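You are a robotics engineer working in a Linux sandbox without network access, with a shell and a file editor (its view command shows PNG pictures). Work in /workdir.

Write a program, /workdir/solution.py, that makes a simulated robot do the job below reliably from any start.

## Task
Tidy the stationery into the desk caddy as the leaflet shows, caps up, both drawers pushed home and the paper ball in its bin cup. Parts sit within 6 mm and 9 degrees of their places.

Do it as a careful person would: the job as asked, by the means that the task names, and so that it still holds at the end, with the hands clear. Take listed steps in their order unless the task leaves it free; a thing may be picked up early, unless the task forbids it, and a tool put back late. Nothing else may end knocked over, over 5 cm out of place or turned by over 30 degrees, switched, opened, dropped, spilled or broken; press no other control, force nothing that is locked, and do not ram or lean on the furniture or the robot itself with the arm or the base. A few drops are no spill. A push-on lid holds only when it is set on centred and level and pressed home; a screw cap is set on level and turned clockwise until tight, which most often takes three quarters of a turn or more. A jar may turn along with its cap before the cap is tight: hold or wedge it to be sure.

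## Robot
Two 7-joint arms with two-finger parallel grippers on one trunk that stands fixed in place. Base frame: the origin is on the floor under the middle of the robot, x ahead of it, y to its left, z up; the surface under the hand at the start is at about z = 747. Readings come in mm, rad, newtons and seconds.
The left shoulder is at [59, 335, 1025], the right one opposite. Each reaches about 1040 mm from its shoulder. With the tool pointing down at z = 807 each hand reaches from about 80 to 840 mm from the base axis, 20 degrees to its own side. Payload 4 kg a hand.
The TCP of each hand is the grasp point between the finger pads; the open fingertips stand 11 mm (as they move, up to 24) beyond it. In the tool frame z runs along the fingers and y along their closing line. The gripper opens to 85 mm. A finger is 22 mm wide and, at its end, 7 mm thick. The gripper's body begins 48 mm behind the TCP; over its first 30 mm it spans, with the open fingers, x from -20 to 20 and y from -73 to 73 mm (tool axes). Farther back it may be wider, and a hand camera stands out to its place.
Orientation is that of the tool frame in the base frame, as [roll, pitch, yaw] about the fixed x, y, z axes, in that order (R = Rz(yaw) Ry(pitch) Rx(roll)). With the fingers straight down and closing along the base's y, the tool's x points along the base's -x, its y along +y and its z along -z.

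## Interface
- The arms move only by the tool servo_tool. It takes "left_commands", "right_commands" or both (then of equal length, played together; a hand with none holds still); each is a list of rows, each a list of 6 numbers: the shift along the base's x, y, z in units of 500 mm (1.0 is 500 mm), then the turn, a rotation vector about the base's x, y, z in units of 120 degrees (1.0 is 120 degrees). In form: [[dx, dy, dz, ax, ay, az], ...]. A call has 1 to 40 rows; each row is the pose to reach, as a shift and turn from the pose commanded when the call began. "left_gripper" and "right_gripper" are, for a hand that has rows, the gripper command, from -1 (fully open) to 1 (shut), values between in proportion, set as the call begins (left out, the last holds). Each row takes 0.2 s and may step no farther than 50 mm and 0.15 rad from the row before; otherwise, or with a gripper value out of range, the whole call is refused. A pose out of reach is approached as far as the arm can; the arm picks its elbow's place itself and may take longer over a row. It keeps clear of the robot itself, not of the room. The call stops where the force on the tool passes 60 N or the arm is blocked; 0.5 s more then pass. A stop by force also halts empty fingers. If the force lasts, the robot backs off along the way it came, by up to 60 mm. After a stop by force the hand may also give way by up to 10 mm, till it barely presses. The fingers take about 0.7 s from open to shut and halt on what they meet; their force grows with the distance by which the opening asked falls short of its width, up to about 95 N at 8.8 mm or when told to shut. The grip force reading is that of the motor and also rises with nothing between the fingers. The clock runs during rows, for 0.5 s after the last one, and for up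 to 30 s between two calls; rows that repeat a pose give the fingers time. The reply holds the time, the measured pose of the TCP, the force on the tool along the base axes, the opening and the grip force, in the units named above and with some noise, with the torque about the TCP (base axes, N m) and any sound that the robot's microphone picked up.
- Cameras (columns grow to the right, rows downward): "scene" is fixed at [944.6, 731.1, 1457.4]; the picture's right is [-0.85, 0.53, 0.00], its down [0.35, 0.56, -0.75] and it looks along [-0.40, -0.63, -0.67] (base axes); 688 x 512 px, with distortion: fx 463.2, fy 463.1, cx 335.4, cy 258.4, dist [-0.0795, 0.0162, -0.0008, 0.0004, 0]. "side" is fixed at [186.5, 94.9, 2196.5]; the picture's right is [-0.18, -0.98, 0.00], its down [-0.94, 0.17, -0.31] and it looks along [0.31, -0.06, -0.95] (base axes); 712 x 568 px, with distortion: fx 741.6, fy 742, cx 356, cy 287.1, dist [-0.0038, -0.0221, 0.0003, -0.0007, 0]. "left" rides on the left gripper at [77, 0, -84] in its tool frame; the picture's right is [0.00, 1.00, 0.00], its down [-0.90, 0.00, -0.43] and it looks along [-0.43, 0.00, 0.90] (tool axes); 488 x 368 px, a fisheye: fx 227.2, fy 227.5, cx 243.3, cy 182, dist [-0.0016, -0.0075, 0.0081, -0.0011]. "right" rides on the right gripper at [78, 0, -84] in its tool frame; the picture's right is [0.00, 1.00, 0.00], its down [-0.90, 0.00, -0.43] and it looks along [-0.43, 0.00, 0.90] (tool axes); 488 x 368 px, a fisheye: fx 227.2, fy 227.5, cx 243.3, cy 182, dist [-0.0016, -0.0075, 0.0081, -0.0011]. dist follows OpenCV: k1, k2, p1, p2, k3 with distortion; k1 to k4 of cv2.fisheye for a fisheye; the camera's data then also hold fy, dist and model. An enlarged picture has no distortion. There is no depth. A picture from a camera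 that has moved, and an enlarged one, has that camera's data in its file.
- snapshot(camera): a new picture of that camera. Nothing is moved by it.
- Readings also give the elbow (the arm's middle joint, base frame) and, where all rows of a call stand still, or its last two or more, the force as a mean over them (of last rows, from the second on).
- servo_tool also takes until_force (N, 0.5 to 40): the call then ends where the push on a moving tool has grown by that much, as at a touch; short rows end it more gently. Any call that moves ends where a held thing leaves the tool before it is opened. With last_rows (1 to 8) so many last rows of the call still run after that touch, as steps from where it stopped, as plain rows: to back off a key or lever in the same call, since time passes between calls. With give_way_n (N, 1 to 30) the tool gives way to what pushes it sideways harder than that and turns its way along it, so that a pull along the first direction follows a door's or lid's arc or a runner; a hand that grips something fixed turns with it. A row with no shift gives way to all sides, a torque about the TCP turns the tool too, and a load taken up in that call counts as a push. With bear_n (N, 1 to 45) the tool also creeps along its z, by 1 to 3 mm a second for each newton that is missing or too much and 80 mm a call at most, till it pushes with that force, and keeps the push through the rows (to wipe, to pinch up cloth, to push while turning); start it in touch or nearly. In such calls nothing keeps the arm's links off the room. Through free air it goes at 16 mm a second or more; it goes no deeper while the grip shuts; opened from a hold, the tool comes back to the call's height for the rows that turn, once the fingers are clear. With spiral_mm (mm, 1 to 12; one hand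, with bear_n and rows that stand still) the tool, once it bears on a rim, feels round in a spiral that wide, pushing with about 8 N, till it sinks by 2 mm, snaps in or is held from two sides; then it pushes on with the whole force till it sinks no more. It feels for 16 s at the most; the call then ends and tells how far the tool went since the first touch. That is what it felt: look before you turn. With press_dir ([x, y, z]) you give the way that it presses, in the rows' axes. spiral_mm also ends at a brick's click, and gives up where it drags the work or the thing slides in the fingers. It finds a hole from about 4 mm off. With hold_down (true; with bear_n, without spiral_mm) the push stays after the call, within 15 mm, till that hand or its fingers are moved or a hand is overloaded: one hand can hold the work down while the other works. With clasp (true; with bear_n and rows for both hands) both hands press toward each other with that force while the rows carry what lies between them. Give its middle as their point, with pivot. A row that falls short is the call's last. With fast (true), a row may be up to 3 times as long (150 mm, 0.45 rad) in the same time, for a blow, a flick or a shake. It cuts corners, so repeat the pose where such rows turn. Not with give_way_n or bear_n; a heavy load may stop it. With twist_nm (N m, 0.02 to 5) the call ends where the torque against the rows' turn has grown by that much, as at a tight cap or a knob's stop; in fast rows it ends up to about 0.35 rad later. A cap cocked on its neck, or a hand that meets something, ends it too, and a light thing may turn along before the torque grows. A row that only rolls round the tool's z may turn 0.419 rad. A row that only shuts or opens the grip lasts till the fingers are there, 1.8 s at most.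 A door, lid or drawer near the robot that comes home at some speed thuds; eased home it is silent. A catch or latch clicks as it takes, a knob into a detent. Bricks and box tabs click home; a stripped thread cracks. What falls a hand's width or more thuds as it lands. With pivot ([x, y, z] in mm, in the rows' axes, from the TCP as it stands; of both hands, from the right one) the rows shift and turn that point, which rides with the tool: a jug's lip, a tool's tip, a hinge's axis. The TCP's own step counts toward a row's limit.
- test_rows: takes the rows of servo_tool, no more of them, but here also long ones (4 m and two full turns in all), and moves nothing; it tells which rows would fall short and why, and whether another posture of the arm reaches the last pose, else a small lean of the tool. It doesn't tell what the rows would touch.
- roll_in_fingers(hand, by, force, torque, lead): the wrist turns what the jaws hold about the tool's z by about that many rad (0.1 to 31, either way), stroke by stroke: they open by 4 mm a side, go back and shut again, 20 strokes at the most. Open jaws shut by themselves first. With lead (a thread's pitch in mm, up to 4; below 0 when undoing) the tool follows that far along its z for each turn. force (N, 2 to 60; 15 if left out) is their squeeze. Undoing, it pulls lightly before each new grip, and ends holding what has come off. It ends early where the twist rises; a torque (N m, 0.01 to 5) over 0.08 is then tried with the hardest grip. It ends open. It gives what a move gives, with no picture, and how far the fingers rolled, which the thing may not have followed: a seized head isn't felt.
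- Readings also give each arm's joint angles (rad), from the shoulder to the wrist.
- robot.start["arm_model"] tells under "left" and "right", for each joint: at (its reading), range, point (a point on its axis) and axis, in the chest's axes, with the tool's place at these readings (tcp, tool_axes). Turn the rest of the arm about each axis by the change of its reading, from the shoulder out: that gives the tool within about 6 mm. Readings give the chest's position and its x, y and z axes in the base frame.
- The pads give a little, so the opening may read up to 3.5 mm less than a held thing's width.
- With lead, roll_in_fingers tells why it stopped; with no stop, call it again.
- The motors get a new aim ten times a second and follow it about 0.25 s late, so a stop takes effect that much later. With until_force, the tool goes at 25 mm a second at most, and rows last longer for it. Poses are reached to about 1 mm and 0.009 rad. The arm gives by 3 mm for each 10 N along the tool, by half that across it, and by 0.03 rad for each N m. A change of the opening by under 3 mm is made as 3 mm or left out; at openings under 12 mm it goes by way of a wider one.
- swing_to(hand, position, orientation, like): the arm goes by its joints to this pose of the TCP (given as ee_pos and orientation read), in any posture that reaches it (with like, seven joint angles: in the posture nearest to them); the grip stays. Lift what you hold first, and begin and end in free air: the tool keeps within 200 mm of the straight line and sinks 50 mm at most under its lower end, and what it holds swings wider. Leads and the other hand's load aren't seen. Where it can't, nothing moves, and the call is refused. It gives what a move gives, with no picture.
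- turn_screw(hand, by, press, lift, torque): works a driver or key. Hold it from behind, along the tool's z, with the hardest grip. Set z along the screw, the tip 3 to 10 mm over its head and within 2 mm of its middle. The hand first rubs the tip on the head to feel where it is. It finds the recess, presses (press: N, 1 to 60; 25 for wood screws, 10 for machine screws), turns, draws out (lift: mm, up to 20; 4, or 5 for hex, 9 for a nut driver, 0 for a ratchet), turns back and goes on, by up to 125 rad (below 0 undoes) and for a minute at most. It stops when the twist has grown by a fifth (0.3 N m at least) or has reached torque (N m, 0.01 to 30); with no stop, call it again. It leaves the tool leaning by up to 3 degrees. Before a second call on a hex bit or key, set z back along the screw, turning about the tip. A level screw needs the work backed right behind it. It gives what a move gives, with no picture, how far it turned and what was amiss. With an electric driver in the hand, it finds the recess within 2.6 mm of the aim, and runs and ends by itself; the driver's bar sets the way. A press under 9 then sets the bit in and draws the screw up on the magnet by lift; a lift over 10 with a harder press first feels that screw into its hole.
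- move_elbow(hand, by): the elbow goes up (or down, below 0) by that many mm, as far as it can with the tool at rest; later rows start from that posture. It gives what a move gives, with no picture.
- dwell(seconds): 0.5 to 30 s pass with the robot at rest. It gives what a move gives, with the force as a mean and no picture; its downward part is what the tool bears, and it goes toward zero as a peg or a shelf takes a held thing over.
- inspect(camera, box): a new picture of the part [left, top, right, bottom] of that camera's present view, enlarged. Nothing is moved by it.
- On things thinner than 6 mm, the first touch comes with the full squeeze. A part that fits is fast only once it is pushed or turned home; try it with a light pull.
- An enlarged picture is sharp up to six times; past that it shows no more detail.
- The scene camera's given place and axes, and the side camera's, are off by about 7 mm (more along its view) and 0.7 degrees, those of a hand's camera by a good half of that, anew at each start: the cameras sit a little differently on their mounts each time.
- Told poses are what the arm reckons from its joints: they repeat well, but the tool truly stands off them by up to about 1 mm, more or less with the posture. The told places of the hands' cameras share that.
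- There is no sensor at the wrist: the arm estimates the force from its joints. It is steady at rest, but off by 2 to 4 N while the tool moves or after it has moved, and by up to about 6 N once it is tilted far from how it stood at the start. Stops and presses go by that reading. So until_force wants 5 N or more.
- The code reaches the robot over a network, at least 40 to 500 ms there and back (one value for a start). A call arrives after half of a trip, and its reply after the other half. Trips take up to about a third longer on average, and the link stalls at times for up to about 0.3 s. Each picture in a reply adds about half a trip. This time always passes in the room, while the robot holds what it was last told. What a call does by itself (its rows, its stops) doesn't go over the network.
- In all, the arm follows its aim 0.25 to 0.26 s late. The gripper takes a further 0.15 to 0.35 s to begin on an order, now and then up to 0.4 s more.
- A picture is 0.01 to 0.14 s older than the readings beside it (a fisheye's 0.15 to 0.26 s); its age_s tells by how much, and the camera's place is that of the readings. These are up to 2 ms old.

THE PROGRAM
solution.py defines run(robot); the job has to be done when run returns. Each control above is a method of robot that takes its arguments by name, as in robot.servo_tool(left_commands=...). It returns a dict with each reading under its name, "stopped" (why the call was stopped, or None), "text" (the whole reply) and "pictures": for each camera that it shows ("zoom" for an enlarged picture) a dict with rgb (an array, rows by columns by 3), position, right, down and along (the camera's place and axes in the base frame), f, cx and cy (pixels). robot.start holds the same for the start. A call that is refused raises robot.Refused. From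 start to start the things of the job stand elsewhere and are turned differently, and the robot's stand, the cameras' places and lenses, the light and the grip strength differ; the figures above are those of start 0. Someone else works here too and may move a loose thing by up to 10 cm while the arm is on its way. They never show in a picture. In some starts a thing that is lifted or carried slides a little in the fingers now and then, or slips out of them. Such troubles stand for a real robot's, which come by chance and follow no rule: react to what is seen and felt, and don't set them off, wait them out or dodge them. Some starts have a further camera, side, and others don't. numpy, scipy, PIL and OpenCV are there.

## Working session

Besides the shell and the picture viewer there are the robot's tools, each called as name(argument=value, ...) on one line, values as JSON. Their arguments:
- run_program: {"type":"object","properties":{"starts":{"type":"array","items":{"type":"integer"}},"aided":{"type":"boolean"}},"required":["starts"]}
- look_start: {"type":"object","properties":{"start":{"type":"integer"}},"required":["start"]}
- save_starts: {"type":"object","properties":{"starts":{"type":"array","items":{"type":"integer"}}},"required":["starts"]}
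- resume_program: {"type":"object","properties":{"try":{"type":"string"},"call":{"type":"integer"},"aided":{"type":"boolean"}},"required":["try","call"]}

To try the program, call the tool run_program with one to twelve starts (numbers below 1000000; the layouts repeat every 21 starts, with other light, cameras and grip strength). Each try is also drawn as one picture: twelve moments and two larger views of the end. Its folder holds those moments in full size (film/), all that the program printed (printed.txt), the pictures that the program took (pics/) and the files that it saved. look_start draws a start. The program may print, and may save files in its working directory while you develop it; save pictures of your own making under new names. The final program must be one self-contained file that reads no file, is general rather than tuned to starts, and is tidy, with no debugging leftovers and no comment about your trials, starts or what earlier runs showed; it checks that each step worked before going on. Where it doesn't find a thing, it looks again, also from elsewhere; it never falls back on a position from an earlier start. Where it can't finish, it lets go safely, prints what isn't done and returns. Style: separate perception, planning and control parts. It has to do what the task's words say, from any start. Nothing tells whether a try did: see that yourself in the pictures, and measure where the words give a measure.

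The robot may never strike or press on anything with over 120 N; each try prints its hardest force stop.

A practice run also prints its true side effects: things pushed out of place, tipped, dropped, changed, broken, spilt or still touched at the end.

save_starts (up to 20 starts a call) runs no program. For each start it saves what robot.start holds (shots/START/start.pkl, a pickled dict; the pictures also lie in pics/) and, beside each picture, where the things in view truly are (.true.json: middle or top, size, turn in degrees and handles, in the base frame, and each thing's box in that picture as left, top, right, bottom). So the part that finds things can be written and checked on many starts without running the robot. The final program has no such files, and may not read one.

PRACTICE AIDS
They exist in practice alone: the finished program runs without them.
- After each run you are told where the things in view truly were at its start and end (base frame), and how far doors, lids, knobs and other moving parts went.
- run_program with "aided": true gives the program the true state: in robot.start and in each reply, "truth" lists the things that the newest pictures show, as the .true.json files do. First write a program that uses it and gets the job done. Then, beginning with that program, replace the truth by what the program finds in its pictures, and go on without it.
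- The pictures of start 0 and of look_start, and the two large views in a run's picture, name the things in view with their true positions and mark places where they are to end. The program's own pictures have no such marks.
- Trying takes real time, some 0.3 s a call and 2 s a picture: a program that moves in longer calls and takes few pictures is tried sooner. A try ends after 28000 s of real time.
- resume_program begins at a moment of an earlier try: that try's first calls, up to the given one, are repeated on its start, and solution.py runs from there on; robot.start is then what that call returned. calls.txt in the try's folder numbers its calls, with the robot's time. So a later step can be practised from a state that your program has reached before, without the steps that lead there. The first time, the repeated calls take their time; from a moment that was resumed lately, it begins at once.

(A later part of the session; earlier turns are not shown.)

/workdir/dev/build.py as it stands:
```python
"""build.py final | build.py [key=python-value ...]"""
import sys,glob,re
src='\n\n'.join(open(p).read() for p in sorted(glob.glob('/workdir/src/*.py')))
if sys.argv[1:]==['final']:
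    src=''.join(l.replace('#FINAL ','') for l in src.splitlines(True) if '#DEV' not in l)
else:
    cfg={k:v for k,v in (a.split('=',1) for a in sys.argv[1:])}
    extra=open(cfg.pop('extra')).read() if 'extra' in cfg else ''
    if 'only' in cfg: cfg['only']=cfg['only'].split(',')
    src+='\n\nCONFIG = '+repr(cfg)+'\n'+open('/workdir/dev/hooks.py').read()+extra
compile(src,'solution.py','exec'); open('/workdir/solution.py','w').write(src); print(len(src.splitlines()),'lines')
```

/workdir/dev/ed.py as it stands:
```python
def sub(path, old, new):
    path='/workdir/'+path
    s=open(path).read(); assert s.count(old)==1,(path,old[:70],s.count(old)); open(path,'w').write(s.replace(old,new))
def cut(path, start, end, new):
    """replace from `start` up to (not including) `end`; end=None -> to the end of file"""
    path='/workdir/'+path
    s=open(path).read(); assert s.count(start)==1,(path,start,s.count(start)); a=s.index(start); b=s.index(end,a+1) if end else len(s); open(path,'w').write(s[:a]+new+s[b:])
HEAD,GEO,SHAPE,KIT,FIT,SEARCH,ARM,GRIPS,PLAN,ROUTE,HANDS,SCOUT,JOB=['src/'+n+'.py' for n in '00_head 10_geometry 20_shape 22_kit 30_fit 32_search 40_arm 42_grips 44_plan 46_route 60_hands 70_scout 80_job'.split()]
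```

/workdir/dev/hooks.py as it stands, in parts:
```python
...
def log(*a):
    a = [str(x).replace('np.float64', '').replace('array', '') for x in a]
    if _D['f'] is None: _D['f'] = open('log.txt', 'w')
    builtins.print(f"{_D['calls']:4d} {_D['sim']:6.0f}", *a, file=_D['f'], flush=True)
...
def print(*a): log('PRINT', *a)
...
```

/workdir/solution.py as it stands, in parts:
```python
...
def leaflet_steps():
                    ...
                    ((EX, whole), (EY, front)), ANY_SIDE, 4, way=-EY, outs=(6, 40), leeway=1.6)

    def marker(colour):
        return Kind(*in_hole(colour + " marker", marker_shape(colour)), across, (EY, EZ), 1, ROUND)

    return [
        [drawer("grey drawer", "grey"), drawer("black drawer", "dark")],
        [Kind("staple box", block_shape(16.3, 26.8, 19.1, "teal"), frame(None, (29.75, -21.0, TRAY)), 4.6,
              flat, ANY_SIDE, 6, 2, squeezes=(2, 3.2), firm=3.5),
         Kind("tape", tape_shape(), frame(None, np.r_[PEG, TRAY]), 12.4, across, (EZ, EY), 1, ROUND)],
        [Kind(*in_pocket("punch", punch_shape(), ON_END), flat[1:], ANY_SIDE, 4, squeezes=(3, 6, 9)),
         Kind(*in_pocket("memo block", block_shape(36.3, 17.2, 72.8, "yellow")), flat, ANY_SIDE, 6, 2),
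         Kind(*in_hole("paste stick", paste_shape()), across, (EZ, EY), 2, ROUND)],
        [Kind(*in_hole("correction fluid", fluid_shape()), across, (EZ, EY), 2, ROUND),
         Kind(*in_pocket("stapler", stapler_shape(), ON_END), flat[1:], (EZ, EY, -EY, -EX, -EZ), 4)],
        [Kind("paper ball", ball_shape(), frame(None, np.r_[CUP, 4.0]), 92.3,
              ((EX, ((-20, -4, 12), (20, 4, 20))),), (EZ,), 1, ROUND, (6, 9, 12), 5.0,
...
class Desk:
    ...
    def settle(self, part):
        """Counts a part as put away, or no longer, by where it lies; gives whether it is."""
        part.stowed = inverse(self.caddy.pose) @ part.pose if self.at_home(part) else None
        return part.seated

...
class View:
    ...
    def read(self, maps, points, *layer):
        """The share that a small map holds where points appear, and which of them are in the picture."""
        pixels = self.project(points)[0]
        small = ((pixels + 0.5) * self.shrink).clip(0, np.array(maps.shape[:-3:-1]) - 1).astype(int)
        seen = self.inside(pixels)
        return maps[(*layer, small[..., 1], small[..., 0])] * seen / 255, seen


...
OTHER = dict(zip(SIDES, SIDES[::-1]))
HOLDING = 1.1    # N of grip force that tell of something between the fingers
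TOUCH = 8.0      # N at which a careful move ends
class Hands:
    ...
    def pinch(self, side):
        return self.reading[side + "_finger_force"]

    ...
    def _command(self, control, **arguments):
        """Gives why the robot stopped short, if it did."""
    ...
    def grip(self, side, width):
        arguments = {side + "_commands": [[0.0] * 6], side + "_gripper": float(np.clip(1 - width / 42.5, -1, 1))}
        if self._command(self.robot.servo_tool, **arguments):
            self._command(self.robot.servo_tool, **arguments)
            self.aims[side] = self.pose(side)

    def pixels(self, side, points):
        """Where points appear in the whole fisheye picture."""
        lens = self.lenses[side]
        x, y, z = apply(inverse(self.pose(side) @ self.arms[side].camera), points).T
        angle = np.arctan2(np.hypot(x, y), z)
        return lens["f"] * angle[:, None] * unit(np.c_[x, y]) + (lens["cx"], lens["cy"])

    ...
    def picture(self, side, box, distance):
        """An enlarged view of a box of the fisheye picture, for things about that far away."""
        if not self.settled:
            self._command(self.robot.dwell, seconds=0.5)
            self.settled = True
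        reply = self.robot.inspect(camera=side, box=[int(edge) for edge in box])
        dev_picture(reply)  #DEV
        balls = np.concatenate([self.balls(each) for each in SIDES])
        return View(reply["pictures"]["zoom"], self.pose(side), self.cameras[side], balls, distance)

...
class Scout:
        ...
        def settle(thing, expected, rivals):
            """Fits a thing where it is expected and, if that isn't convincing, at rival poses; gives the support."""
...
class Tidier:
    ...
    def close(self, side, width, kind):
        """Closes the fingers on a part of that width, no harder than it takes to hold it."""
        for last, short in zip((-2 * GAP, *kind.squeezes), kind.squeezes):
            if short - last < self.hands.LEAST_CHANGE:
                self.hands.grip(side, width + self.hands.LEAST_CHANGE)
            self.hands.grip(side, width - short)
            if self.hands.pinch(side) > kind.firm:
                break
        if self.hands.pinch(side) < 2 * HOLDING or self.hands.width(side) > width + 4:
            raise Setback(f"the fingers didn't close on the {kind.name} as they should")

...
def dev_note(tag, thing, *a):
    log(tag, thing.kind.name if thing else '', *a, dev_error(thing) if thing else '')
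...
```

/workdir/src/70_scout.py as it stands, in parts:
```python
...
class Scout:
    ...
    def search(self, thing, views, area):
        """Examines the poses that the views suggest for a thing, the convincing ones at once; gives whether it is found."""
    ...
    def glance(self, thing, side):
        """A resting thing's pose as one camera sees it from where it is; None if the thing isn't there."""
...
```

```bash
cd /workdir && ls runs | tail -10; grep -h RESULT runs/032_*/log.txt; for d in keep/02[4-7]_* keep/017_*; do echo $d $(grep -n "staple" $d/log.txt | wc -l); done | head -3; sed -n 1,140p dev/hooks.py
```

```text
031_start89
031_start90
031_start91
031_start92
032_start63
032_start69
032_start86
032_start87
032_start88
032_start90
 194    424 RESULT 51.6 -0.4:0.0/0.1(-0.8) 0:1.5/0.6(-0.5) 0.4:0.3/0.1(-0.5) 0.8:1.3/1.2(-0.1) 1.2:1.6/1.8(-0.1) 1.6:1.9/1.6(0.5) 2.0:3.5/3.5(0.5) 2.5:4.3/3.7(0.5) 3:4.1/3.3(0.5) 3.6:6.0/5.7(0.9) 4.3:7.6/7.8(0.9) 5:7.6/7.5(0.9) 6:8.5/8.5(2.0) 7:9.3/8.7(2.8) 9:10.2/9.6(4.9) CRACK
 225    490 RESULT 31.1 -0.4:0.0/0.0(-0.8) 0:2.8/2.4(-0.6) 0.4:6.0/6.1(-0.6) 0.8:8.4/8.0(-0.6) 1.2:22.9/31.2(-0.1) 1.6:12.8/12.5(-0.1) 2.0:17.1/17.3(-0.1) 2.5:28.8/28.6(-0.1) 3:31.3/31.3(-0.1) 3.6:33.7/33.9(-0.1) 4.3:52.3/51.8(0.3) 5:57.5/57.9(0.3) 6:68.2/68.4(0.3) 7:87.1/86.8(0.3) 9:87.9/87.9(0.3)
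 182    355 RESULT 32.8 -0.4:0.6/0.8(-0.3) 0:0.3/0.2(-0.3) 0.4:3.2/3.3(-0.0) 0.8:3.7/4.7(-0.0) 1.2:4.7/4.9(-0.0) 1.6:5.9/6.7(-0.0) 2.0:8.6/8.8(-0.0) 2.5:9.6/8.8(-0.0) 3:12.9/12.9(-0.0) 3.6:14.0/13.9(-0.0) 4.3:18.0/17.5(-0.0) 5:23.0/21.9(0.4) 6:27.0/27.0(0.4) 7:28.8/28.7(0.4) 9:46.7/46.4(0.4)
 168    361 RESULT 33.4 -0.4:0.0/0.1(-0.3) 0:0.0/0.0(-0.3) 0.4:0.1/0.1(-0.3) 0.8:2.8/3.3(0.1) 1.2:4.8/4.4(0.1) 1.6:6.1/5.4(0.1) 2.0:0.0/0.1(2.1) CRACK
 176    397 RESULT 32.1 -0.4:0.2/0.1(-0.4) 0:0.1/0.2(-0.4) 0.4:2.7/2.7(0.2) 0.8:5.2/4.7(0.2) 1.2:6.4/5.4(0.2) 1.6:0.1/11.1(0.2) 2.0:16.2/15.2(0.2) 2.5:16.0/16.1(0.2) 3:19.3/18.5(0.2) 3.6:28.0/27.5(0.6) 4.3:31.7/31.7(0.6) 5:38.3/37.8(0.6) 6:40.8/40.3(0.6) 7:57.1/56.7(0.6) 9:65.1/65.7(0.6)
 196    406 RESULT 31.4 -0.4:0.1/0.1(-0.7) 0:1.1/0.5(-0.2) 0.4:0.4/0.3(-0.2) 0.8:2.3/2.0(0.1) 1.2:3.0/3.2(0.1) 1.6:3.5/4.0(0.1) 2.0:0.2/0.1(2.2) 2.5:0.1/0.1(2.2) 3:1.4/0.8(3.0) 3.6:2.7/2.6(3.0) 4.3:3.2/3.3(3.0) 5:6.2/6.3(3.3) 6:7.3/7.1(3.3) 7:13.8/14.4(3.3) 9:17.0/17.5(4.1) CRACK
keep/024_start68 36
keep/024_start71 40
keep/025_start70 39
# ---- development hooks ----
import pickle, time, os, builtins, traceback
np.set_printoptions(precision=2, suppress=True, linewidth=200)
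cv2.setNumThreads(1)
_D = dict(f=None, calls=0, truth={}, shown=0, t0=time.time(), job=None, sim=0)
def log(*a):
    a = [str(x).replace('np.float64', '').replace('array', '') for x in a]
    if _D['f'] is None: _D['f'] = open('log.txt', 'w')
    builtins.print(f"{_D['calls']:4d} {_D['sim']:6.0f}", *a, file=_D['f'], flush=True)
def dev_reply(hands, control, args):
    _D['calls'] += 1; r = hands.reading; _D['sim'] = r['time_s']
    side = args.get('hand') or next((s for s in SIDES if s + '_commands' in args), None)
    if side is None: return
    if 'hand' in args:
        log('   swing', side[0], np.array(r[side + '_ee_pos']), 'qerr', round(np.abs(hands.joints(side) - args['like']).max(), 2), 'perr', round(np.linalg.norm(np.subtract(args['position'], r[side + '_ee_pos'])), 1), r[side + '_finger_force'], r['stopped'] or '')
    else:
        rows = args[side + '_commands']
        log('   line ', side[0], len(rows), np.array(rows[-1][:3]) * 500, np.array(r[side + '_ee_pos']), 'F', r[side + '_wrist_force'], 'w', r[side + '_gripper_width'], r[side + '_finger_force'],
            round(42.5 * (1 - args[side + '_gripper']), 1) if side + '_gripper' in args else '', r['stopped'] or '')
    for key in r:
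        if 'sound' in key or 'heard' in key: log('   SOUND', key, r[key])
def print(*a): log('PRINT', *a)
_NAMES = {'desk caddy': 'caddy', 'pocket punch': 'punch', 'pocket stapler': 'stapler', 'sticky tape': 'tape', 'clip drawer': 'drawer', 'board marker': 'marker'}
def dev_refused(hands, args, why):
    log('REFUSED', why, args.get('hand'), args.get('position'), np.array(args.get('like', [])), {s: hands.joints(s) for s in SIDES})
def dev_picture(reply):
    _D['calls'] += 1
    if reply.get('truth'): _D['now'] = reply['truth']
    for t in reply.get('truth') or []: _D['truth'].setdefault(_NAMES.get(t['name'], t['name']), []).append(t)
def dev_error(thing):
    name = thing.kind.name.split()[-1] if thing.kind.name.split()[-1] in ('drawer', 'marker') else thing.kind.name
    T = [t for t in _D.get('now', []) if _NAMES.get(t['name'], t['name']) == name] or _D['truth'].get(name, [])[-4:]
    if not T: return ''
    low, high = thing.shape.solids.bounds(); c = apply(thing.pose, [(low + high) / 2 * thing.scale])[0]
    t = min(T, key=lambda t: np.linalg.norm(c - t['centre']))
    yaw = np.degrees(np.arctan2(thing.pose[1, 0], thing.pose[0, 0]))
    return f"| err {c - t['centre']} dyaw {(yaw - t['yaw'] + 180) % 360 - 180:.0f} tilt {t['tilt']}" + (f" s {thing.scale:.4f}/{t['size'][0] / 263.5:.3f} foot {t['foot_top_z'][0]}" if name == 'caddy' else '')
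def dev_note(tag, thing, *a):
    log(tag, thing.kind.name if thing else '', *a, dev_error(thing) if thing else '')
def dev_plan(part, reaches, cost):
    log('plan', part.kind.name, round(cost, 1), ' > '.join(f"{r.side[0]}{np.degrees(np.arccos(-r.tool[2, 2])):.0f}/w{r.width:.0f}@{r.tool[:3, 3].round()}" + (f'out{r.stop.out}' if r.stop.out is not None else '') for r in reaches or []), f"rt {time.time() - _D['t0']:.0f}")
def dev_draw(view, things, others):
    im = view.image[:, :, ::-1].copy()
    im = (255 * (im / np.percentile(im, 99.5)).clip(0, 1) ** 0.7).astype(np.uint8)
    for t in things:
        m = Match(t, view, sum((u.solids(1.0) for u in things if u is not t), others), 3)
        if not len(m.points): continue
        near = (m.strength * np.exp(-0.5 * (m.offsets / np.maximum(1, t.shape.slack * m.fineness)[:, None]) ** 2)).max(1)
        for p, n in zip(m.pixels, near): cv2.circle(im, tuple(int(round(x * 16)) for x in p), 14, (0, 255, 0) if n > 0.4 else (0, 0, 255), -1, cv2.LINE_AA, 4)
    return cv2.resize(im, (488, 488))
def dev_show(tag, things, views, others):
    ims = [dev_draw(v, things, others) for v in views]
    while len(ims) > 4 and len(ims) % 4: ims.append(0 * ims[0])
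    cv2.imwrite(f"v{_D['calls']:04d}_{tag}.jpg", np.vstack([np.hstack(ims[i:i + 4]) for i in range(0, len(ims), 4)]), [cv2.IMWRITE_JPEG_QUALITY, 88])
def dev_search(scout, thing, views, area):
    if not CONFIG.get('save'): return
    d = scout.desk
    pickle.dump(dict(name=thing.kind.name, area=area, truth=_D.get('now'), level=d.level, leaflet=(d.leaflet.poses, d.leaflet.halves, d.leaflet.rounds),
        things=[(t.pose, t.scale, t.known, t.stowed, t.oriented) for t in [d.caddy] + d.parts],
        views=[dict(image=v.image.astype(np.float16), focal=v.focal, centre=v.centre, told=v.told, tool=v.tool, balls=v.balls, grain=v.grain, shrink=v.shrink, size=v.size, cam=(v.camera.pose, v.camera.white)) for v in views]), open(f"search{_D['calls']:04d}.pkl", 'wb'))
def dev_skip(part): return part.kind.name not in CONFIG.get('only', [part.kind.name])
def dev_checkpoint(job, part):
    d = job.desk
    st = dict(things=[(t.pose, t.scale, t.known, t.stowed, t.oriented) for t in [d.caddy] + d.parts], level=d.level, ground=d.ground, calls=_D['calls'],
              leaflet=(d.leaflet.poses, d.leaflet.halves, d.leaflet.rounds), cams={s: (c.pose, c.white) for s, c in job.hands.cameras.items()},
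              pictures={s: {k: (v if k != 'rgb' else v[:, :, :1] * 0) for k, v in job.hands.lenses[s].items()} for s in SIDES},
              start={k: v for k, v in _D['start'].items() if k not in ('pictures', 'text', 'truth')})
    pickle.dump(st, open(f"state{_D['calls']:04d}.pkl", 'wb')); log('CHECKPOINT', part.kind.name, f"rt {time.time() - _D['t0']:.0f} cpu {time.process_time():.0f}")
def dev_resume(job):
    st = _D.get('state')
    if not st: return False
    d = job.desk
    for t, v in zip([d.caddy] + d.parts, st['things']): t.pose, t.scale, t.known, t.stowed, t.oriented = v
    d.level, d.ground, d.leaflet = st['level'], st['ground'], Solids(*st['leaflet']); d.fence([type('T', (), dict(middle=np.r_[g, d.level])) for g in st['ground']])
    for s, c in job.hands.cameras.items(): c.pose, c.white = st['cams'][s]
    job.hands.reading = _D['reading']; job.hands.aims = {s: job.hands.pose(s) for s in SIDES}; _D['calls'] = st['calls']
    return True
_run = run
def run(robot):
    _D['start'] = robot.start
    if robot.start['time_s'] > 0 and CONFIG.get('state'):
        st = _D['state'] = pickle.load(open(CONFIG['state'], 'rb')); _D['reading'] = robot.start
        class Proxy:
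            start = dict(st['start'], pictures=st['pictures'])
            def __getattr__(self, name): return getattr(_D['robot'], name)
        _D['robot'] = robot; _D['start'] = Proxy.start; robot = Proxy()
    try: CONFIG.get('main', _run)(robot)
    except Exception: log(traceback.format_exc()); builtins.print(traceback.format_exc()[-600:])
    log('END', __import__('resource').getrusage(0).ru_maxrss // 1000, 'MB', f"rt {time.time() - _D['t0']:.0f} cpu {time.process_time():.0f}")
```

```bash
cd /workdir && ls runs/032_start90 runs/032_start90/film; for s in 63 69 86 87 88 90; do grep -h "plan staple" runs/032_start$s/log.txt | tail -1; done; grep -h SOUND runs/032_*/log.txt; tail -48 runs/032_start90/log.txt | cut -c1-150 | awk '{print $1,$2,$(NF-3),$(NF-2),$(NF-1),$NF}' | paste - - - -
```

```text
runs/032_start90:
calls.txt
film
film.png
log.txt
pics
printed.txt
solution.py
state0134.pkl
v0085_cal.jpg
v0094_examine.jpg
v0104_examine.jpg
v0114_examine.jpg
v0122_examine.jpg
v0134_examine.jpg
v0140_examine.jpg
v0141_glance.jpg
v0149_glance.jpg

runs/032_start90/film:
00_0s.png
01_19s.png
02_48s.png
03_65s.png
04_91s.png
05_110s.png
06_144s.png
07_201s.png
08_239s.png
09_285s.png
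10_356s.png
11_407s.png
 143    307 plan staple box 1.8 l30/w52@[629. 417. 778.] > l30/w52@[691. -18. 821.]out0 rt 351
 169    354 plan staple box 2.3 l45/w31@[621. 460. 795.] > l45/w31@[ 715. -162.  837.]out0 rt 384
 127    241 plan staple box 2.2 l60/w33@[776. 317. 777.] > l60/w33@[ 727. -164.  822.]out0 rt 294
 142    303 plan staple box 1.7 l30/w33@[529. 402. 777.] > l30/w33@[671. -34. 822.]out0 rt 348
 123    273 plan staple box 2.0 r45/w32@[767.  60. 786.] > r45/w32@[ 688. -214.  830.]out0 rt 309
 141    291 plan staple box 2.7 l30/w31@[584. 394. 793.] > l30/w31@[ 700. -163.  836.]out0 rt 319
 193    420    SOUND heard crack
 167    358    SOUND heard crack
 195    402    SOUND heard crack
135 285 0.03 perr 0.5 0.1	138 290 0.03 perr 0.5 0.0	140 291 dyaw 180 tilt 0	141 291 dyaw 100 tilt 0
141 291 -163. 836.]out0 rt 319	142 293 w 41.3 0.0 41.4	143 295 0.04 perr 0.8 0.0	144 298 0.05 perr 0.3 0.0
145 300 0.05 perr 0.4 0.2	146 303 0.01 perr 0.4 0.1	147 306 0.03 perr 0.5 0.0	149 307 dyaw 180 tilt 0
150 310 0.0] w 41.3 0.1	151 312 w 35.1 0.1 35.4	152 313 w 32.1 0.1 31.8	154 318 w 35.1 0.1 35.4
155 320 w 31.6 1.1 31.4	157 324 w 35.1 0.0 35.4	158 325 w 31.6 0.4 31.0	160 330 w 35.6 0.0 35.4
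161 332 w 31.3 2.3 30.6	163 337 w 35.1 0.0 35.4	164 338 w 31.3 3.0 30.2	166 343 w 35.9 0.0 35.4
167 344 w 31.3 3.5 29.8	169 349 w 35.9 0.0 35.4	170 351 thing left the tool	171 352 w 29.2 0.2 29.4
173 357 w 35.1 0.1 35.4	174 358 w 29.2 0.1 28.9	176 363 w 35.1 0.1 35.4	177 364 w 28.4 1.4 28.4
179 369 w 35.6 0.0 35.4	180 371 w 28.4 2.7 27.8	182 376 w 35.1 0.1 35.4	183 377 w 28.4 3.2 27.1
185 382 w 35.1 0.0 35.4	186 383 w 28.1 6.2 26.4	188 388 w 35.6 0.0 35.4	189 389 w 28.1 7.3 25.4
191 394 w 35.6 0.0 35.4	192 395 w 28.1 13.8 24.4	194 401 w 35.1 0.1 35.4	195 402 w 27.3 17.0 22.4
195 402 402 SOUND heard crack	196 406 1.2:3.0/3.2(0.1) 1.6:3.5/4.0(0.1) 2.0:0.2/0.1(2.2) 2.5:0	197 407 w 41.3 0.1 41.4	197 407 rt 401 cpu 54
```

```bash
cd /workdir && cat > /tmp/holds.py <<'E'
import glob,re,numpy as np
for f in sorted(glob.glob('/workdir/keep/0[23]*/log.txt')):
    cur=None; seq=[]; out=[]
    for l in open(f):
        m=re.search(r' plan (.*?) [-\d.inf]+ ',l)
        if m: name=m.group(1)
        m=re.search(r' line .* w ([\d.]+) ([\d.]+) ?([\d.]*)',l)
        if m and m.group(3):
            if len(seq)>3 and cur in('staple box',): out.append((cur[:3],round(w0),round(np.mean(seq),1),min(seq),round(np.std(seq),2)))
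            seq=[float(m.group(2))]; cur=globals().get('name'); w0=float(m.group(3))
        elif m: seq.append(float(m.group(2)))
        m=re.search(r'perr [\d.]+ ([\d.]+)',l)
        if m: seq.append(float(m.group(1)))
    print(f[14:26],[o[1:] for o in out if o[2]>0.5][:4], 'empty',[o[2] for o in out if o[2]<=0.5][:4])
E
python3 /tmp/holds.py | sed 's/np.float64//g'
```

```text
024_start68/ [(52, (3.9), 0.1, (1.53))] empty [(0.1), (0.1)]
024_start71/ [(53, (10.4), 5.1, (5.3))] empty [(0.1), (0.1)]
025_start70/ [(50, (6.4), 0.0, (4.03))] empty [(0.1)]
025_start72/ [(52, (5.0), 0.0, (3.68))] empty [(0.1), (0.1)]
025_start73/ [] empty []
025_start75/ [(54, (4.5), 0.0, (2.34))] empty [(0.1), (0.1)]
025_start78/ [(49, (27.9), 9.4, (20.8))] empty [(0.0), (0.1)]
025_start80/ [(31, (6.6), 0.0, (4.83))] empty [(0.1), (0.0), (0.1)]
026_start73/ [(44, (2.9), 0.0, (6.4)), (32, (7.8), 5.1, (4.54)), (44, (8.5), 0.0, (8.4))] empty []
026_start77/ [(65, (15.9), 0.0, (17.71)), (53, (17.8), 8.6, (12.58))] empty [(0.1)]
026_start81/ [(65, (9.2), 0.0, (15.73)), (53, (14.5), 7.7, (11.88))] empty [(0.1)]
026_start82/ [(30, (22.5), 8.8, (16.54)), (42, (27.2), 0.0, (20.54))] empty [(0.1)]
026_start88/ [(30, (8.4), 0.0, (6.02))] empty [(0.1), (0.0), (0.1), (0.1)]
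026_start99/ [(50, (9.0), 8.7, (0.37)), (62, (8.8), 0.0, (18.54))] empty [(0.0)]
027_start84/ [(29, (27.9), 13.5, (25.52)), (41, (18.5), 0.0, (31.94))] empty []
027_start85/ [(53, (8.3), 0.0, (5.18))] empty [(0.0), (0.1)]
029_start84/ [] empty []
030_start84/ [] empty []
031_start86/ [(43, (13.0), 0.0, (18.27)), (31, (12.8), 5.9, (12.94)), (43, (13.7), 0.0, (18.46))] empty []
031_start87/ [(44, (15.6), 0.0, (22.01))] empty [(0.1), (0.0), (0.0), (0.1)]
031_start89/ [(51, (4.4), 0.0, (2.69))] empty [(0.1), (0.0)]
031_start90/ [(41, (10.5), 0.0, (14.74)), (29, (14.5), 4.8, (12.51))] empty [(0.1)]
031_start91/ [(62, (14.3), 0.0, (24.62)), (62, (12.7), 0.0, (23.61)), (62, (16.3), 0.0, (25.68)), (50, (10.4), 9.9, (0.27))] empty []
031_start92/ [(65, (10.5), 0.0, (14.72)), (53, (14.4), 7.6, (9.97))] empty [(0.1)]
```

```bash
cd /workdir && python3 -c "
import cv2,numpy as np
ims=[cv2.imread(f'runs/032_start{s}/'+sorted(__import__('glob').glob(f'runs/032_start{s}/v*glance.jpg'))[-1].split('/')[-1])[:488,:488] for s in (63,69,86,87,88,90)]
im=np.vstack([np.hstack(ims[:3]),np.hstack(ims[3:])])
cv2.imwrite('my/a.png',cv2.resize(im,None,fx=0.7,fy=0.7,interpolation=cv2.INTER_AREA))"; sed -n 160,175p runs/032_start90/calls.txt | cut -c1-200; grep -n "staple" -A14 keep/031_start87/log.txt | grep -n "line\|SOUND" | head -12 | cut -c1-170
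```

```text
160 330.4 s servo_tool
161 331.7 s servo_tool
162 335.4 s dwell
163 336.6 s servo_tool
164 337.9 s servo_tool
165 341.5 s dwell
166 342.8 s servo_tool
167 344.0 s servo_tool
168 347.7 s dwell
169 348.7 s servo_tool
170 351.3 s servo_tool
171 352.1 s servo_tool
172 355.8 s dwell
173 357.0 s servo_tool
174 358.3 s servo_tool
175 361.9 s dwell
30:678- 857   1635    line  l 1 [0. 0. 0.] [508.2 410.9 908.4] F [2.8, -2.6, -0.7] w 43.9 0.0 43.5 
36:684- 864   1651    line  l 14 [ -5.11  26.82 -47.7 ] [528.6 402.  775.9] F [1.4, -5.3, 1.4] w 43.9 0.0  
37:685- 865   1652    line  l 1 [0. 0. 0.] [528.7 402.2 776.4] F [0.9, -5.2, 1.1] w 32.6 18.2 31.5 
38:686- 866   1654    line  l 5 [-0.15  0.15 45.16] [528.8 401.7 808.7] F [0.8, -3.8, -0.8] w 31.3 0.1  stopped in row 4 (left hand): the held thing left the tool; the co
39:687- 866   1654    SOUND heard crack
40:688- 867   1655    line  l 1 [0. 0. 0.] [528.7 401.8 808.7] F [0.7, -3.6, -1.0] w 43.5 0.0 43.5 
43:691- 868   1657    line  l 6 [-0.1  0.1 80. ] [528.8 402.2 888.2] F [0.9, -3.0, -0.9] w 43.5 0.1  
93:741- 931   1794    line  l 1 [0. 0. 0.] [468.4 479.5 884.4] F [3.4, -3.1, 1.4] w 43.5 0.0 43.5 
105:753- 943   1814    line  l 1 [0. 0. 0.] [448.4 312.8 837.7] F [0.6, -4.0, -2.1] w 43.5 0.0 43.5 
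116:764- 954   1832    line  l 1 [0. 0. 0.] [448.3 312.8 837.9] F [1.3, -3.6, -3.0] w 43.5 0.1 43.5 
120:768- 959   1844    line  l 14 [ -9.55  26.52 -47.82] [526.  402.7 776.1] F [0.6, -4.9, -0.4] w 43.5 0.0  
121:769- 960   1845    line  l 1 [0. 0. 0.] [526.2 402.5 776.6] F [0.9, -4.3, -0.8] w 31.6 0.0 31.5 
```

View /workdir/my/a.png

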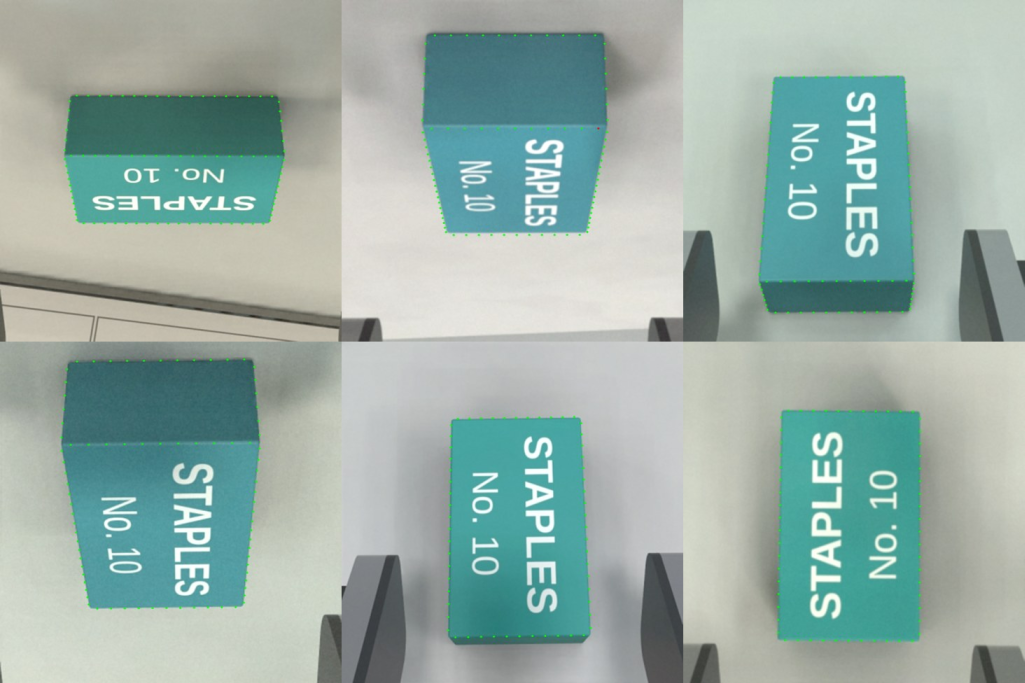

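```bash
cd /workdir && cat > /tmp/holds.py <<'E'
import glob,re,sys,numpy as np
want=sys.argv[1]
for f in sorted(glob.glob('/workdir/keep/'+(sys.argv[2] if len(sys.argv)>2 else '0*')+'/log.txt')):
    name=None; seq=None; out=[]
    for l in open(f):
        m=re.search(r' plan (.*?) [-\d.inf]+ ',l)
        if m: name=m.group(1)
        m=re.search(r' line  (\w) .* w ([\d.]+) ([\d.]+) ([\d.]*)',l)
        if m and m.group(4):
            if seq and seq[0]==m.group(1):
                if seq[1]==want and len(seq[4])>3 and np.median(seq[4])>0.6: out.append(f"cmd{seq[2]} w{seq[3]} first{seq[4][0]} med{np.median(seq[4]):.1f} min{min(seq[4])} sd{np.std(seq[4]):.2f} n{len(seq[4])}")
            if not seq or seq[0]==m.group(1) or np.median(seq[4])<0.6 or seq[2]=='0.0': seq=[m.group(1),name,m.group(4),m.group(2),[float(m.group(3))]]
        elif m and seq and seq[0]==m.group(1): seq[4].append(float(m.group(3)))
        m=re.search(r'swing (\w) .*perr [\d.]+ ([\d.]+)',l)
        if m and seq and seq[0]==m.group(1): seq[4].append(float(m.group(2)))
    print(f[14:26],[o for o in out if not o.startswith('cmd0.0')][:2])
E
python3 /tmp/holds.py "staple box"
```

```text
017_start63/ ['cmd45.5 w49.6 first7.9 med8.0 min0.0 sd2.42 n12']
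017_start65/ ['cmd30.0 w32.7 first19.2 med18.9 min18.6 sd0.29 n8']
017_start66/ ['cmd52.2 w55.1 first14.3 med14.7 min14.3 sd1.13 n9']
017_start67/ ['cmd28.9 w32.0 first24.9 med24.6 min23.8 sd0.37 n17']
017_start69/ ['cmd28.2 w31.2 first30.7 med30.7 min30.4 sd0.25 n9']
017_start79/ ['cmd49.8 w52.7 first8.6 med8.8 min8.6 sd0.15 n8']
024_start68/ ['cmd52.2 w54.5 first4.0 med4.4 min3.6 sd0.53 n14']
024_start71/ ['cmd52.6 w55.2 first5.4 med5.8 min5.1 sd0.39 n9']
025_start70/ ['cmd50.1 w52.1 first5.8 med9.1 min5.8 sd1.19 n8']
025_start72/ ['cmd52.1 w54.3 first7.6 med7.7 min7.5 sd0.20 n9']
025_start73/ []
025_start75/ ['cmd53.8 w55.2 first6.2 med5.8 min5.4 sd0.23 n11']
025_start78/ ['cmd49.4 w51.3 first9.9 med9.9 min9.4 sd0.20 n8']
025_start80/ ['cmd30.9 w32.3 first9.9 med10.2 min9.6 sd0.38 n11']
026_start73/ ['cmd31.6 w33.2 first5.5 med5.5 min5.1 sd0.33 n8']
026_start77/ ['cmd53.2 w55.2 first9.1 med9.0 min8.6 sd0.22 n8']
026_start81/ ['cmd53.4 w55.2 first8.1 med8.0 min7.7 sd0.14 n10']
026_start82/ ['cmd30.3 w32.0 first9.1 med8.9 min8.8 sd0.19 n9']
026_start88/ ['cmd30.1 w31.5 first25.4 med9.2 min8.9 sd4.67 n11']
026_start99/ ['cmd49.5 w51.5 first8.7 med8.9 min8.7 sd0.37 n8']
027_start84/ ['cmd29.2 w31.4 first14.2 med14.1 min13.5 sd0.33 n10']
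027_start85/ ['cmd52.6 w54.2 first11.5 med11.5 min11.0 sd0.34 n10']
029_start84/ []
030_start84/ []
031_start86/ ['cmd30.8 w32.8 first6.5 med6.3 min5.9 sd0.24 n8']
031_start87/ []
031_start89/ ['cmd50.9 w54.0 first6.0 med6.1 min5.7 sd0.27 n8']
031_start90/ ['cmd29.4 w31.3 first5.2 med5.2 min4.8 sd0.20 n9']
031_start91/ ['cmd49.9 w51.9 first9.9 med10.5 min9.9 sd0.27 n5']
031_start92/ ['cmd53.3 w55.2 first14.3 med8.2 min7.6 sd1.98 n9']
```

```bash
cd /workdir && cat > /tmp/e.py <<'E'
import glob,re,numpy as np
v=[]
for f in sorted(glob.glob('/workdir/keep/0*/log.txt')):
    cmd={'l':85,'r':85}
    for l in open(f):
        m=re.search(r' line  (\w) .* w ([\d.]+) ([\d.]+) ([\d.]*)',l)
        if m: v.append(float(m.group(3)))
v=np.array(v); print(np.histogram(v,[0,.15,.25,.35,.45,.55,.65,.75,.95,1.15,1.55,2.05,3,5,200]))
E
python3 /tmp/e.py; grep -h -B1 "slipped out" keep/*/log.txt | head -0; for n in tape "paper ball" "memo block" "paste stick" "correction fluid"; do echo $n; python3 /tmp/holds.py "$n" "02[5-7]*" | grep -o "^[0-9_a-z]*\|first[0-9.]* med[0-9.]* min[0-9.]*" | grep first | awk '{printf "%s ", $2}'; echo; done
```

```text
(array([2523,  158,   10,    8,    2,    2,    4,    0,    0,    0,    2,
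          8,   94, 3554]), array([0.00e+00, 1.50e-01, 2.50e-01, 3.50e-01, 4.50e-01, 5.50e-01,
       6.50e-01, 7.50e-01, 9.50e-01, 1.15e+00, 1.55e+00, 2.05e+00,
       3.00e+00, 5.00e+00, 2.00e+02]))
tape
med7.7 med20.8 med16.3 med29.1 med21.8 med19.4 med16.6 med16.7 med24.0 med28.2 med17.2 med23.1 med22.4 
paper ball
med6.0 med4.0 med6.8 med5.3 med7.3 med6.6 med7.0 med9.1 med5.7 med7.1 med9.1 med16.0 med9.9 med7.4 med6.0 med9.6 
memo block
med18.9 med19.3 med19.1 med18.9 med18.8 med22.1 med15.1 med20.0 med17.8 med18.3 med18.2 med16.7 med18.6 med17.4 med18.0 med16.1 med19.8 
paste stick
med17.0 med16.9 med19.8 med19.2 med15.9 med20.9 med19.2 med16.4 med16.7 med16.0 med18.2 med16.8 med24.1 med17.8 
correction fluid
med18.6 med18.0 med17.3 med18.5 med12.7 med19.8 med16.5 med16.6 med15.8 med18.9 med16.8 med24.4 med12.3 
```

```bash
cd /workdir && cat > /tmp/ed1.py <<'E'
exec(open('/workdir/dev/ed.py').read())
sub(KIT,"squeezes=(2, 3.2), firm=3.5","squeezes=(0.5, 0.9, 1.4, 2.1, 3), firm=2.0")
sub(HANDS,"HOLDING = 1.1 ","HOLDING = 0.8 ")
sub(HANDS,'''        if not self.settled:
            self._command(self.robot.dwell, seconds=0.5)
            self.settled = True
        reply = self.robot.inspect(''','''        self.settle()
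        reply = self.robot.inspect(''')
sub(HANDS,'''    def pixels(self, side, points):
        """Where points appear in the whole''','''    def settle(self):
        if not self.settled:
            self._command(self.robot.dwell, seconds=0.5)
            self.settled = True

    def pixels(self, side, points):
        """Where points appear in the whole''')
sub(JOB,'''            self.hands.grip(side, width - short)
''','''            self.hands.grip(side, width - short)
            self.hands.settle()
            dev_note('squeeze', None, kind.name, short, self.hands.pinch(side))  #DEV
''')
E
python3 /tmp/ed1.py && python3 dev/build.py "only=staple box" && python3 -m py_compile solution.py && cat dev/keep.sh
```

```text
2915 lines
# keep.sh NNN : keep a run's pictures (they get pruned) and print the log digest
cd /workdir/runs; for d in $1_*; do [ -d ../keep/$d ] || cp -r $d ../keep/$d; echo "== $d"; grep -E 'DROP|SETBACK|REFUSED|JAM|NOT HOME|HAUL|END|blocker|search|Trace|Error|PRINT (Not|All|Giv)|SOUND' $d/log.txt | sed 's/ dyaw.*//' | cut -c1-150 | head -${2:-22}; done
```

run_program(starts=[63,87,90,68,73,89], aided=true)

```text
start 63: the program ran to its end; ended at 423 s after 211 calls; force stops 0; side effects: none; picture: runs/033_start63/film.png
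truly, at the start (base frame, mm): desk caddy middle [715.0, -39.0, 794.0], turned -82.0 degrees; pocket punch middle [471.0, 182.0, 764.0], turned -16.0 degrees; pocket stapler middle [440.0, 316.0, 761.0], turned 23.0 degrees; memo block middle [831.0, 6.0, 782.0], turned -30.0 degrees; paste stick middle [737.0, -209.0, 793.0], turned -130.0 degrees; correction fluid middle [587.0, 103.0, 782.0], turned -170.0 degrees; board marker middle [554.0, -330.0, 756.0], turned -68.0 degrees; board marker middle [591.0, -395.0, 756.0], turned 109.0 degrees; sticky tape middle [514.0, 67.0, 755.0], turned 173.0 degrees; staple box middle [640.0, 423.0, 757.0], turned -152.0 degrees; clip drawer middle [684.0, 238.0, 764.0], turned 42.0 degrees; clip drawer middle [519.0, -55.0, 764.0], turned -141.0 degrees; paper ball middle [671.0, -244.0, 763.0], turned -83.0 degrees
truly, at the end (base frame, mm): desk caddy middle [715.0, -39.0, 794.0], turned -82.0 degrees; pocket punch middle [471.0, 182.0, 764.0], turned -16.0 degrees; pocket stapler middle [440.0, 316.0, 761.0], turned 23.0 degrees; memo block middle [831.0, 6.0, 782.0], turned -30.0 degrees; paste stick middle [737.0, -209.0, 793.0], turned -130.0 degrees; correction fluid middle [587.0, 103.0, 782.0], turned -170.0 degrees; board marker middle [554.0, -330.0, 756.0], turned -68.0 degrees; board marker middle [591.0, -395.0, 756.0], turned 109.0 degrees; sticky tape middle [514.0, 67.0, 755.0], turned 173.0 degrees; staple box middle [692.0, -29.0, 799.0], turned 98.0 degrees; clip drawer middle [684.0, 238.0, 764.0], turned 42.0 degrees; clip drawer middle [519.0, -55.0, 764.0], turned -141.0 degrees; paper ball middle [671.0, -244.0, 763.0], turned -83.0 degrees
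truly, parts that move: end desk cable flap turns from 0 (shut) to 95 (open) degrees: 9.4 at the start, 9.4 to 9.4 on the way, 9.4 at the end

start 87: the program ran to its end; ended at 397 s after 203 calls; force stops 0; side effects: none; picture: runs/033_start87/film.png
truly, at the start (base frame, mm): desk caddy middle [705.0, -52.0, 791.0], turned -98.0 degrees; pocket punch middle [717.0, 239.0, 759.0], turned 12.0 degrees; pocket stapler middle [646.0, 425.0, 756.0], turned 158.0 degrees; memo block middle [717.0, -343.0, 779.0], turned -114.0 degrees; paste stick middle [762.0, -264.0, 790.0], turned 64.0 degrees; correction fluid middle [872.0, -24.0, 778.0], turned -55.0 degrees; board marker middle [560.0, -331.0, 751.0], turned -95.0 degrees; board marker middle [621.0, -423.0, 751.0], turned 68.0 degrees; sticky tape middle [598.0, 153.0, 749.0], turned 65.0 degrees; staple box middle [526.0, 417.0, 751.0], turned 10.0 degrees; clip drawer middle [517.0, 17.0, 759.0], turned -19.0 degrees; clip drawer middle [530.0, -143.0, 759.0], turned -106.0 degrees; paper ball middle [521.0, -237.0, 758.0], turned -131.0 degrees
truly, at the end (base frame, mm): desk caddy middle [705.0, -52.0, 791.0], turned -98.0 degrees; pocket punch middle [717.0, 239.0, 759.0], turned 12.0 degrees; pocket stapler middle [646.0, 425.0, 756.0], turned 158.0 degrees; memo block middle [717.0, -343.0, 779.0], turned -114.0 degrees; paste stick middle [762.0, -264.0, 790.0], turned 64.0 degrees; correction fluid middle [872.0, -24.0, 778.0], turned -55.0 degrees; board marker middle [560.0, -331.0, 751.0], turned -95.0 degrees; board marker middle [621.0, -423.0, 751.0], turned 68.0 degrees; sticky tape middle [598.0, 153.0, 749.0], turned 65.0 degrees; staple box middle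 [685.0, -36.0, 796.0], turned -98.0 degrees; clip drawer middle [517.0, 17.0, 759.0], turned -19.0 degrees; clip drawer middle [530.0, -143.0, 759.0], turned -106.0 degrees; paper ball middle [521.0, -237.0, 758.0], turned -131.0 degrees
truly, parts that move: end desk cable flap turns from 0 (shut) to 95 (open) degrees: 9.5 at the start, 9.5 to 9.5 on the way, 9.5 at the end

start 90: the program ran to its end; ended at 404 s after 221 calls; force stops 0; side effects: none; picture: runs/033_start90/film.png
truly, at the start (base frame, mm): desk caddy middle [694.0, -152.0, 805.0], turned 93.0 degrees; pocket punch middle [458.0, 88.0, 775.0], turned -175.0 degrees; pocket stapler middle [681.0, 190.0, 773.0], turned 96.0 degrees; memo block middle [757.0, -419.0, 794.0], turned -46.0 degrees; paste stick middle [814.0, -138.0, 804.0], turned -130.0 degrees; correction fluid middle [567.0, 280.0, 793.0], turned 125.0 degrees; board marker middle [481.0, -338.0, 768.0], turned -121.0 degrees; board marker middle [630.0, -482.0, 768.0], turned 79.0 degrees; sticky tape middle [724.0, 54.0, 766.0], turned 28.0 degrees; staple box middle [586.0, 409.0, 768.0], turned -5.0 degrees; clip drawer middle [619.0, 47.0, 775.0], turned 100.0 degrees; clip drawer middle [552.0, -85.0, 775.0], turned -152.0 degrees; paper ball middle [578.0, -209.0, 774.0], turned -101.0 degrees
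truly, at the end (base frame, mm): desk caddy middle [694.0, -152.0, 805.0], turned 93.0 degrees; pocket punch middle [458.0, 88.0, 775.0], turned -175.0 degrees; pocket stapler middle [681.0, 190.0, 773.0], turned 96.0 degrees; memo block middle [757.0, -419.0, 794.0], turned -46.0 degrees; paste stick middle [814.0, -138.0, 804.0], turned -130.0 degrees; correction fluid middle [567.0, 280.0, 793.0], turned 125.0 degrees; board marker middle [481.0, -338.0, 768.0], turned -121.0 degrees; board marker middle [630.0, -482.0, 768.0], turned 79.0 degrees; sticky tape middle [724.0, 54.0, 766.0], turned 28.0 degrees; staple box middle [715.0, -162.0, 811.0], turned -87.0 degrees; clip drawer middle [619.0, 47.0, 775.0], turned 100.0 degrees; clip drawer middle [552.0, -85.0, 775.0], turned -152.0 degrees; paper ball middle [578.0, -209.0, 774.0], turned -101.0 degrees
truly, parts that move: end desk cable flap turns from 0 (shut) to 95 (open) degrees: -0 at the start, -0 to -0 on the way, -0 at the end

start 68: the program ran to its end; ended at 358 s after 212 calls; force stops 0; side effects: none; picture: runs/033_start68/film.png
truly, at the start (base frame, mm): desk caddy middle [717.0, -254.0, 803.0], turned 7.0 degrees; pocket punch middle [532.0, 214.0, 771.0], turned 115.0 degrees; pocket stapler middle [768.0, 295.0, 768.0], turned -160.0 degrees; memo block middle [776.0, -593.0, 791.0], turned -44.0 degrees; paste stick middle [707.0, -399.0, 801.0], turned -91.0 degrees; correction fluid middle [798.0, -40.0, 790.0], turned 67.0 degrees; board marker middle [454.0, -406.0, 763.0], turned -121.0 degrees; board marker middle [527.0, -570.0, 763.0], turned 79.0 degrees; sticky tape middle [621.0, 82.0, 761.0], turned 14.0 degrees; staple box middle [667.0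, 159.0, 763.0], turned -158.0 degrees; clip drawer middle [678.0, -59.0, 771.0], turned 48.0 degrees; clip drawer middle [522.0, -57.0, 771.0], turned -11.0 degrees; paper ball middle [655.0, -394.0, 770.0], turned -103.0 degrees
truly, at the end (base frame, mm): desk caddy middle [717.0, -254.0, 803.0], turned 7.0 degrees; pocket punch middle [532.0, 214.0, 771.0], turned 115.0 degrees; pocket stapler middle [768.0, 295.0, 768.0], turned -160.0 degrees; memo block middle [776.0, -593.0, 791.0], turned -44.0 degrees; paste stick middle [707.0, -399.0, 801.0], turned -91.0 degrees; correction fluid middle [798.0, -40.0, 790.0], turned 67.0 degrees; board marker middle [454.0, -406.0, 763.0], turned -121.0 degrees; board marker middle [527.0, -570.0, 763.0], turned 79.0 degrees; sticky tape middle [621.0, 82.0, 761.0], turned 14.0 degrees; staple box middle [707.0, -276.0, 808.0], turned -173.0 degrees; clip drawer middle [678.0, -59.0, 771.0], turned 48.0 degrees; clip drawer middle [522.0, -57.0, 771.0], turned -11.0 degrees; paper ball middle [655.0, -394.0, 770.0], turned -103.0 degrees
truly, parts that move: end desk cable flap turns from 0 (shut) to 95 (open) degrees: -0 at the start, -0 to -0 on the way, -0 at the end

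start 73: the program ran to its end; ended at 440 s after 270 calls; force stops 0; side effects: none; picture: runs/033_start73/film.png
truly, at the start (base frame, mm): desk caddy middle [730.0, -57.0, 807.0], turned 31.0 degrees; pocket punch middle [547.0, 263.0, 776.0], turned -10.0 degrees; pocket stapler middle [633.0, 459.0, 773.0], turned -72.0 degrees; memo block middle [865.0, -257.0, 795.0], turned -53.0 degrees; paste stick middle [552.0, -245.0, 806.0], turned 98.0 degrees; correction fluid middle [750.0, 190.0, 795.0], turned -24.0 degrees; board marker middle [680.0, -302.0, 768.0], turned -87.0 degrees; board marker middle [787.0, -351.0, 768.0], turned 101.0 degrees; sticky tape middle [483.0, 29.0, 766.0], turned 178.0 degrees; staple box middle [698.0, 293.0, 768.0], turned 100.0 degrees; clip drawer middle [635.0, 136.0, 776.0], turned -44.0 degrees; clip drawer middle [487.0, -163.0, 776.0], turned -6.0 degrees; paper ball middle [678.0, -239.0, 775.0], turned -48.0 degrees
truly, at the end (base frame, mm): desk caddy middle [730.0, -57.0, 807.0], turned 31.0 degrees; pocket punch middle [547.0, 263.0, 776.0], turned -10.0 degrees; pocket stapler middle [633.0, 459.0, 773.0], turned -72.0 degrees; memo block middle [865.0, -257.0, 795.0], turned -53.0 degrees; paste stick middle [552.0, -245.0, 806.0], turned 98.0 degrees; correction fluid middle [750.0, 190.0, 795.0], turned -24.0 degrees; board marker middle [680.0, -302.0, 768.0], turned -87.0 degrees; board marker middle [787.0, -351.0, 768.0], turned 101.0 degrees; sticky tape middle [483.0, 29.0, 766.0], turned 178.0 degrees; staple box middle [730.0, -82.0, 813.0], turned 31.0 degrees; clip drawer middle [635.0, 136.0, 776.0], turned -44.0 degrees; clip drawer middle [487.0, -163.0,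 776.0], turned -6.0 degrees; paper ball middle [678.0, -239.0, 775.0], turned -48.0 degrees
truly, parts that move: end desk cable flap turns from 0 (shut) to 95 (open) degrees: -0 at the start, -0 to -0 on the way, -0 at the end

start 89: the program ran to its end; ended at 381 s after 198 calls; force stops 0; side effects: none; picture: runs/033_start89/film.png
truly, at the start (base frame, mm): desk caddy middle [717.0, -253.0, 803.0], turned 7.0 degrees; pocket punch middle [532.0, 215.0, 771.0], turned 115.0 degrees; pocket stapler middle [768.0, 295.0, 768.0], turned -160.0 degrees; memo block middle [776.0, -593.0, 791.0], turned -44.0 degrees; paste stick middle [707.0, -399.0, 801.0], turned -91.0 degrees; correction fluid middle [798.0, -40.0, 790.0], turned 67.0 degrees; board marker middle [454.0, -406.0, 763.0], turned -121.0 degrees; board marker middle [527.0, -570.0, 763.0], turned 79.0 degrees; sticky tape middle [621.0, 82.0, 761.0], turned 14.0 degrees; staple box middle [667.0, 159.0, 763.0], turned -158.0 degrees; clip drawer middle [678.0, -59.0, 771.0], turned 48.0 degrees; clip drawer middle [522.0, -57.0, 771.0], turned -11.0 degrees; paper ball middle [655.0, -394.0, 770.0], turned -103.0 degrees
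truly, at the end (base frame, mm): desk caddy middle [717.0, -253.0, 803.0], turned 7.0 degrees; pocket punch middle [532.0, 215.0, 771.0], turned 115.0 degrees; pocket stapler middle [768.0, 295.0, 768.0], turned -160.0 degrees; memo block middle [776.0, -593.0, 791.0], turned -44.0 degrees; paste stick middle [707.0, -399.0, 801.0], turned -91.0 degrees; correction fluid middle [798.0, -40.0, 790.0], turned 67.0 degrees; board marker middle [454.0, -406.0, 763.0], turned -121.0 degrees; board marker middle [527.0, -570.0, 763.0], turned 79.0 degrees; sticky tape middle [621.0, 82.0, 761.0], turned 14.0 degrees; staple box middle [707.0, -276.0, 808.0], turned -173.0 degrees; clip drawer middle [678.0, -59.0, 771.0], turned 48.0 degrees; clip drawer middle [522.0, -57.0, 771.0], turned -11.0 degrees; paper ball middle [655.0, -394.0, 770.0], turned -103.0 degrees
truly, parts that move: end desk cable flap turns from 0 (shut) to 95 (open) degrees: -0 at the start, -0 to -0 on the way, -0 at the end
```

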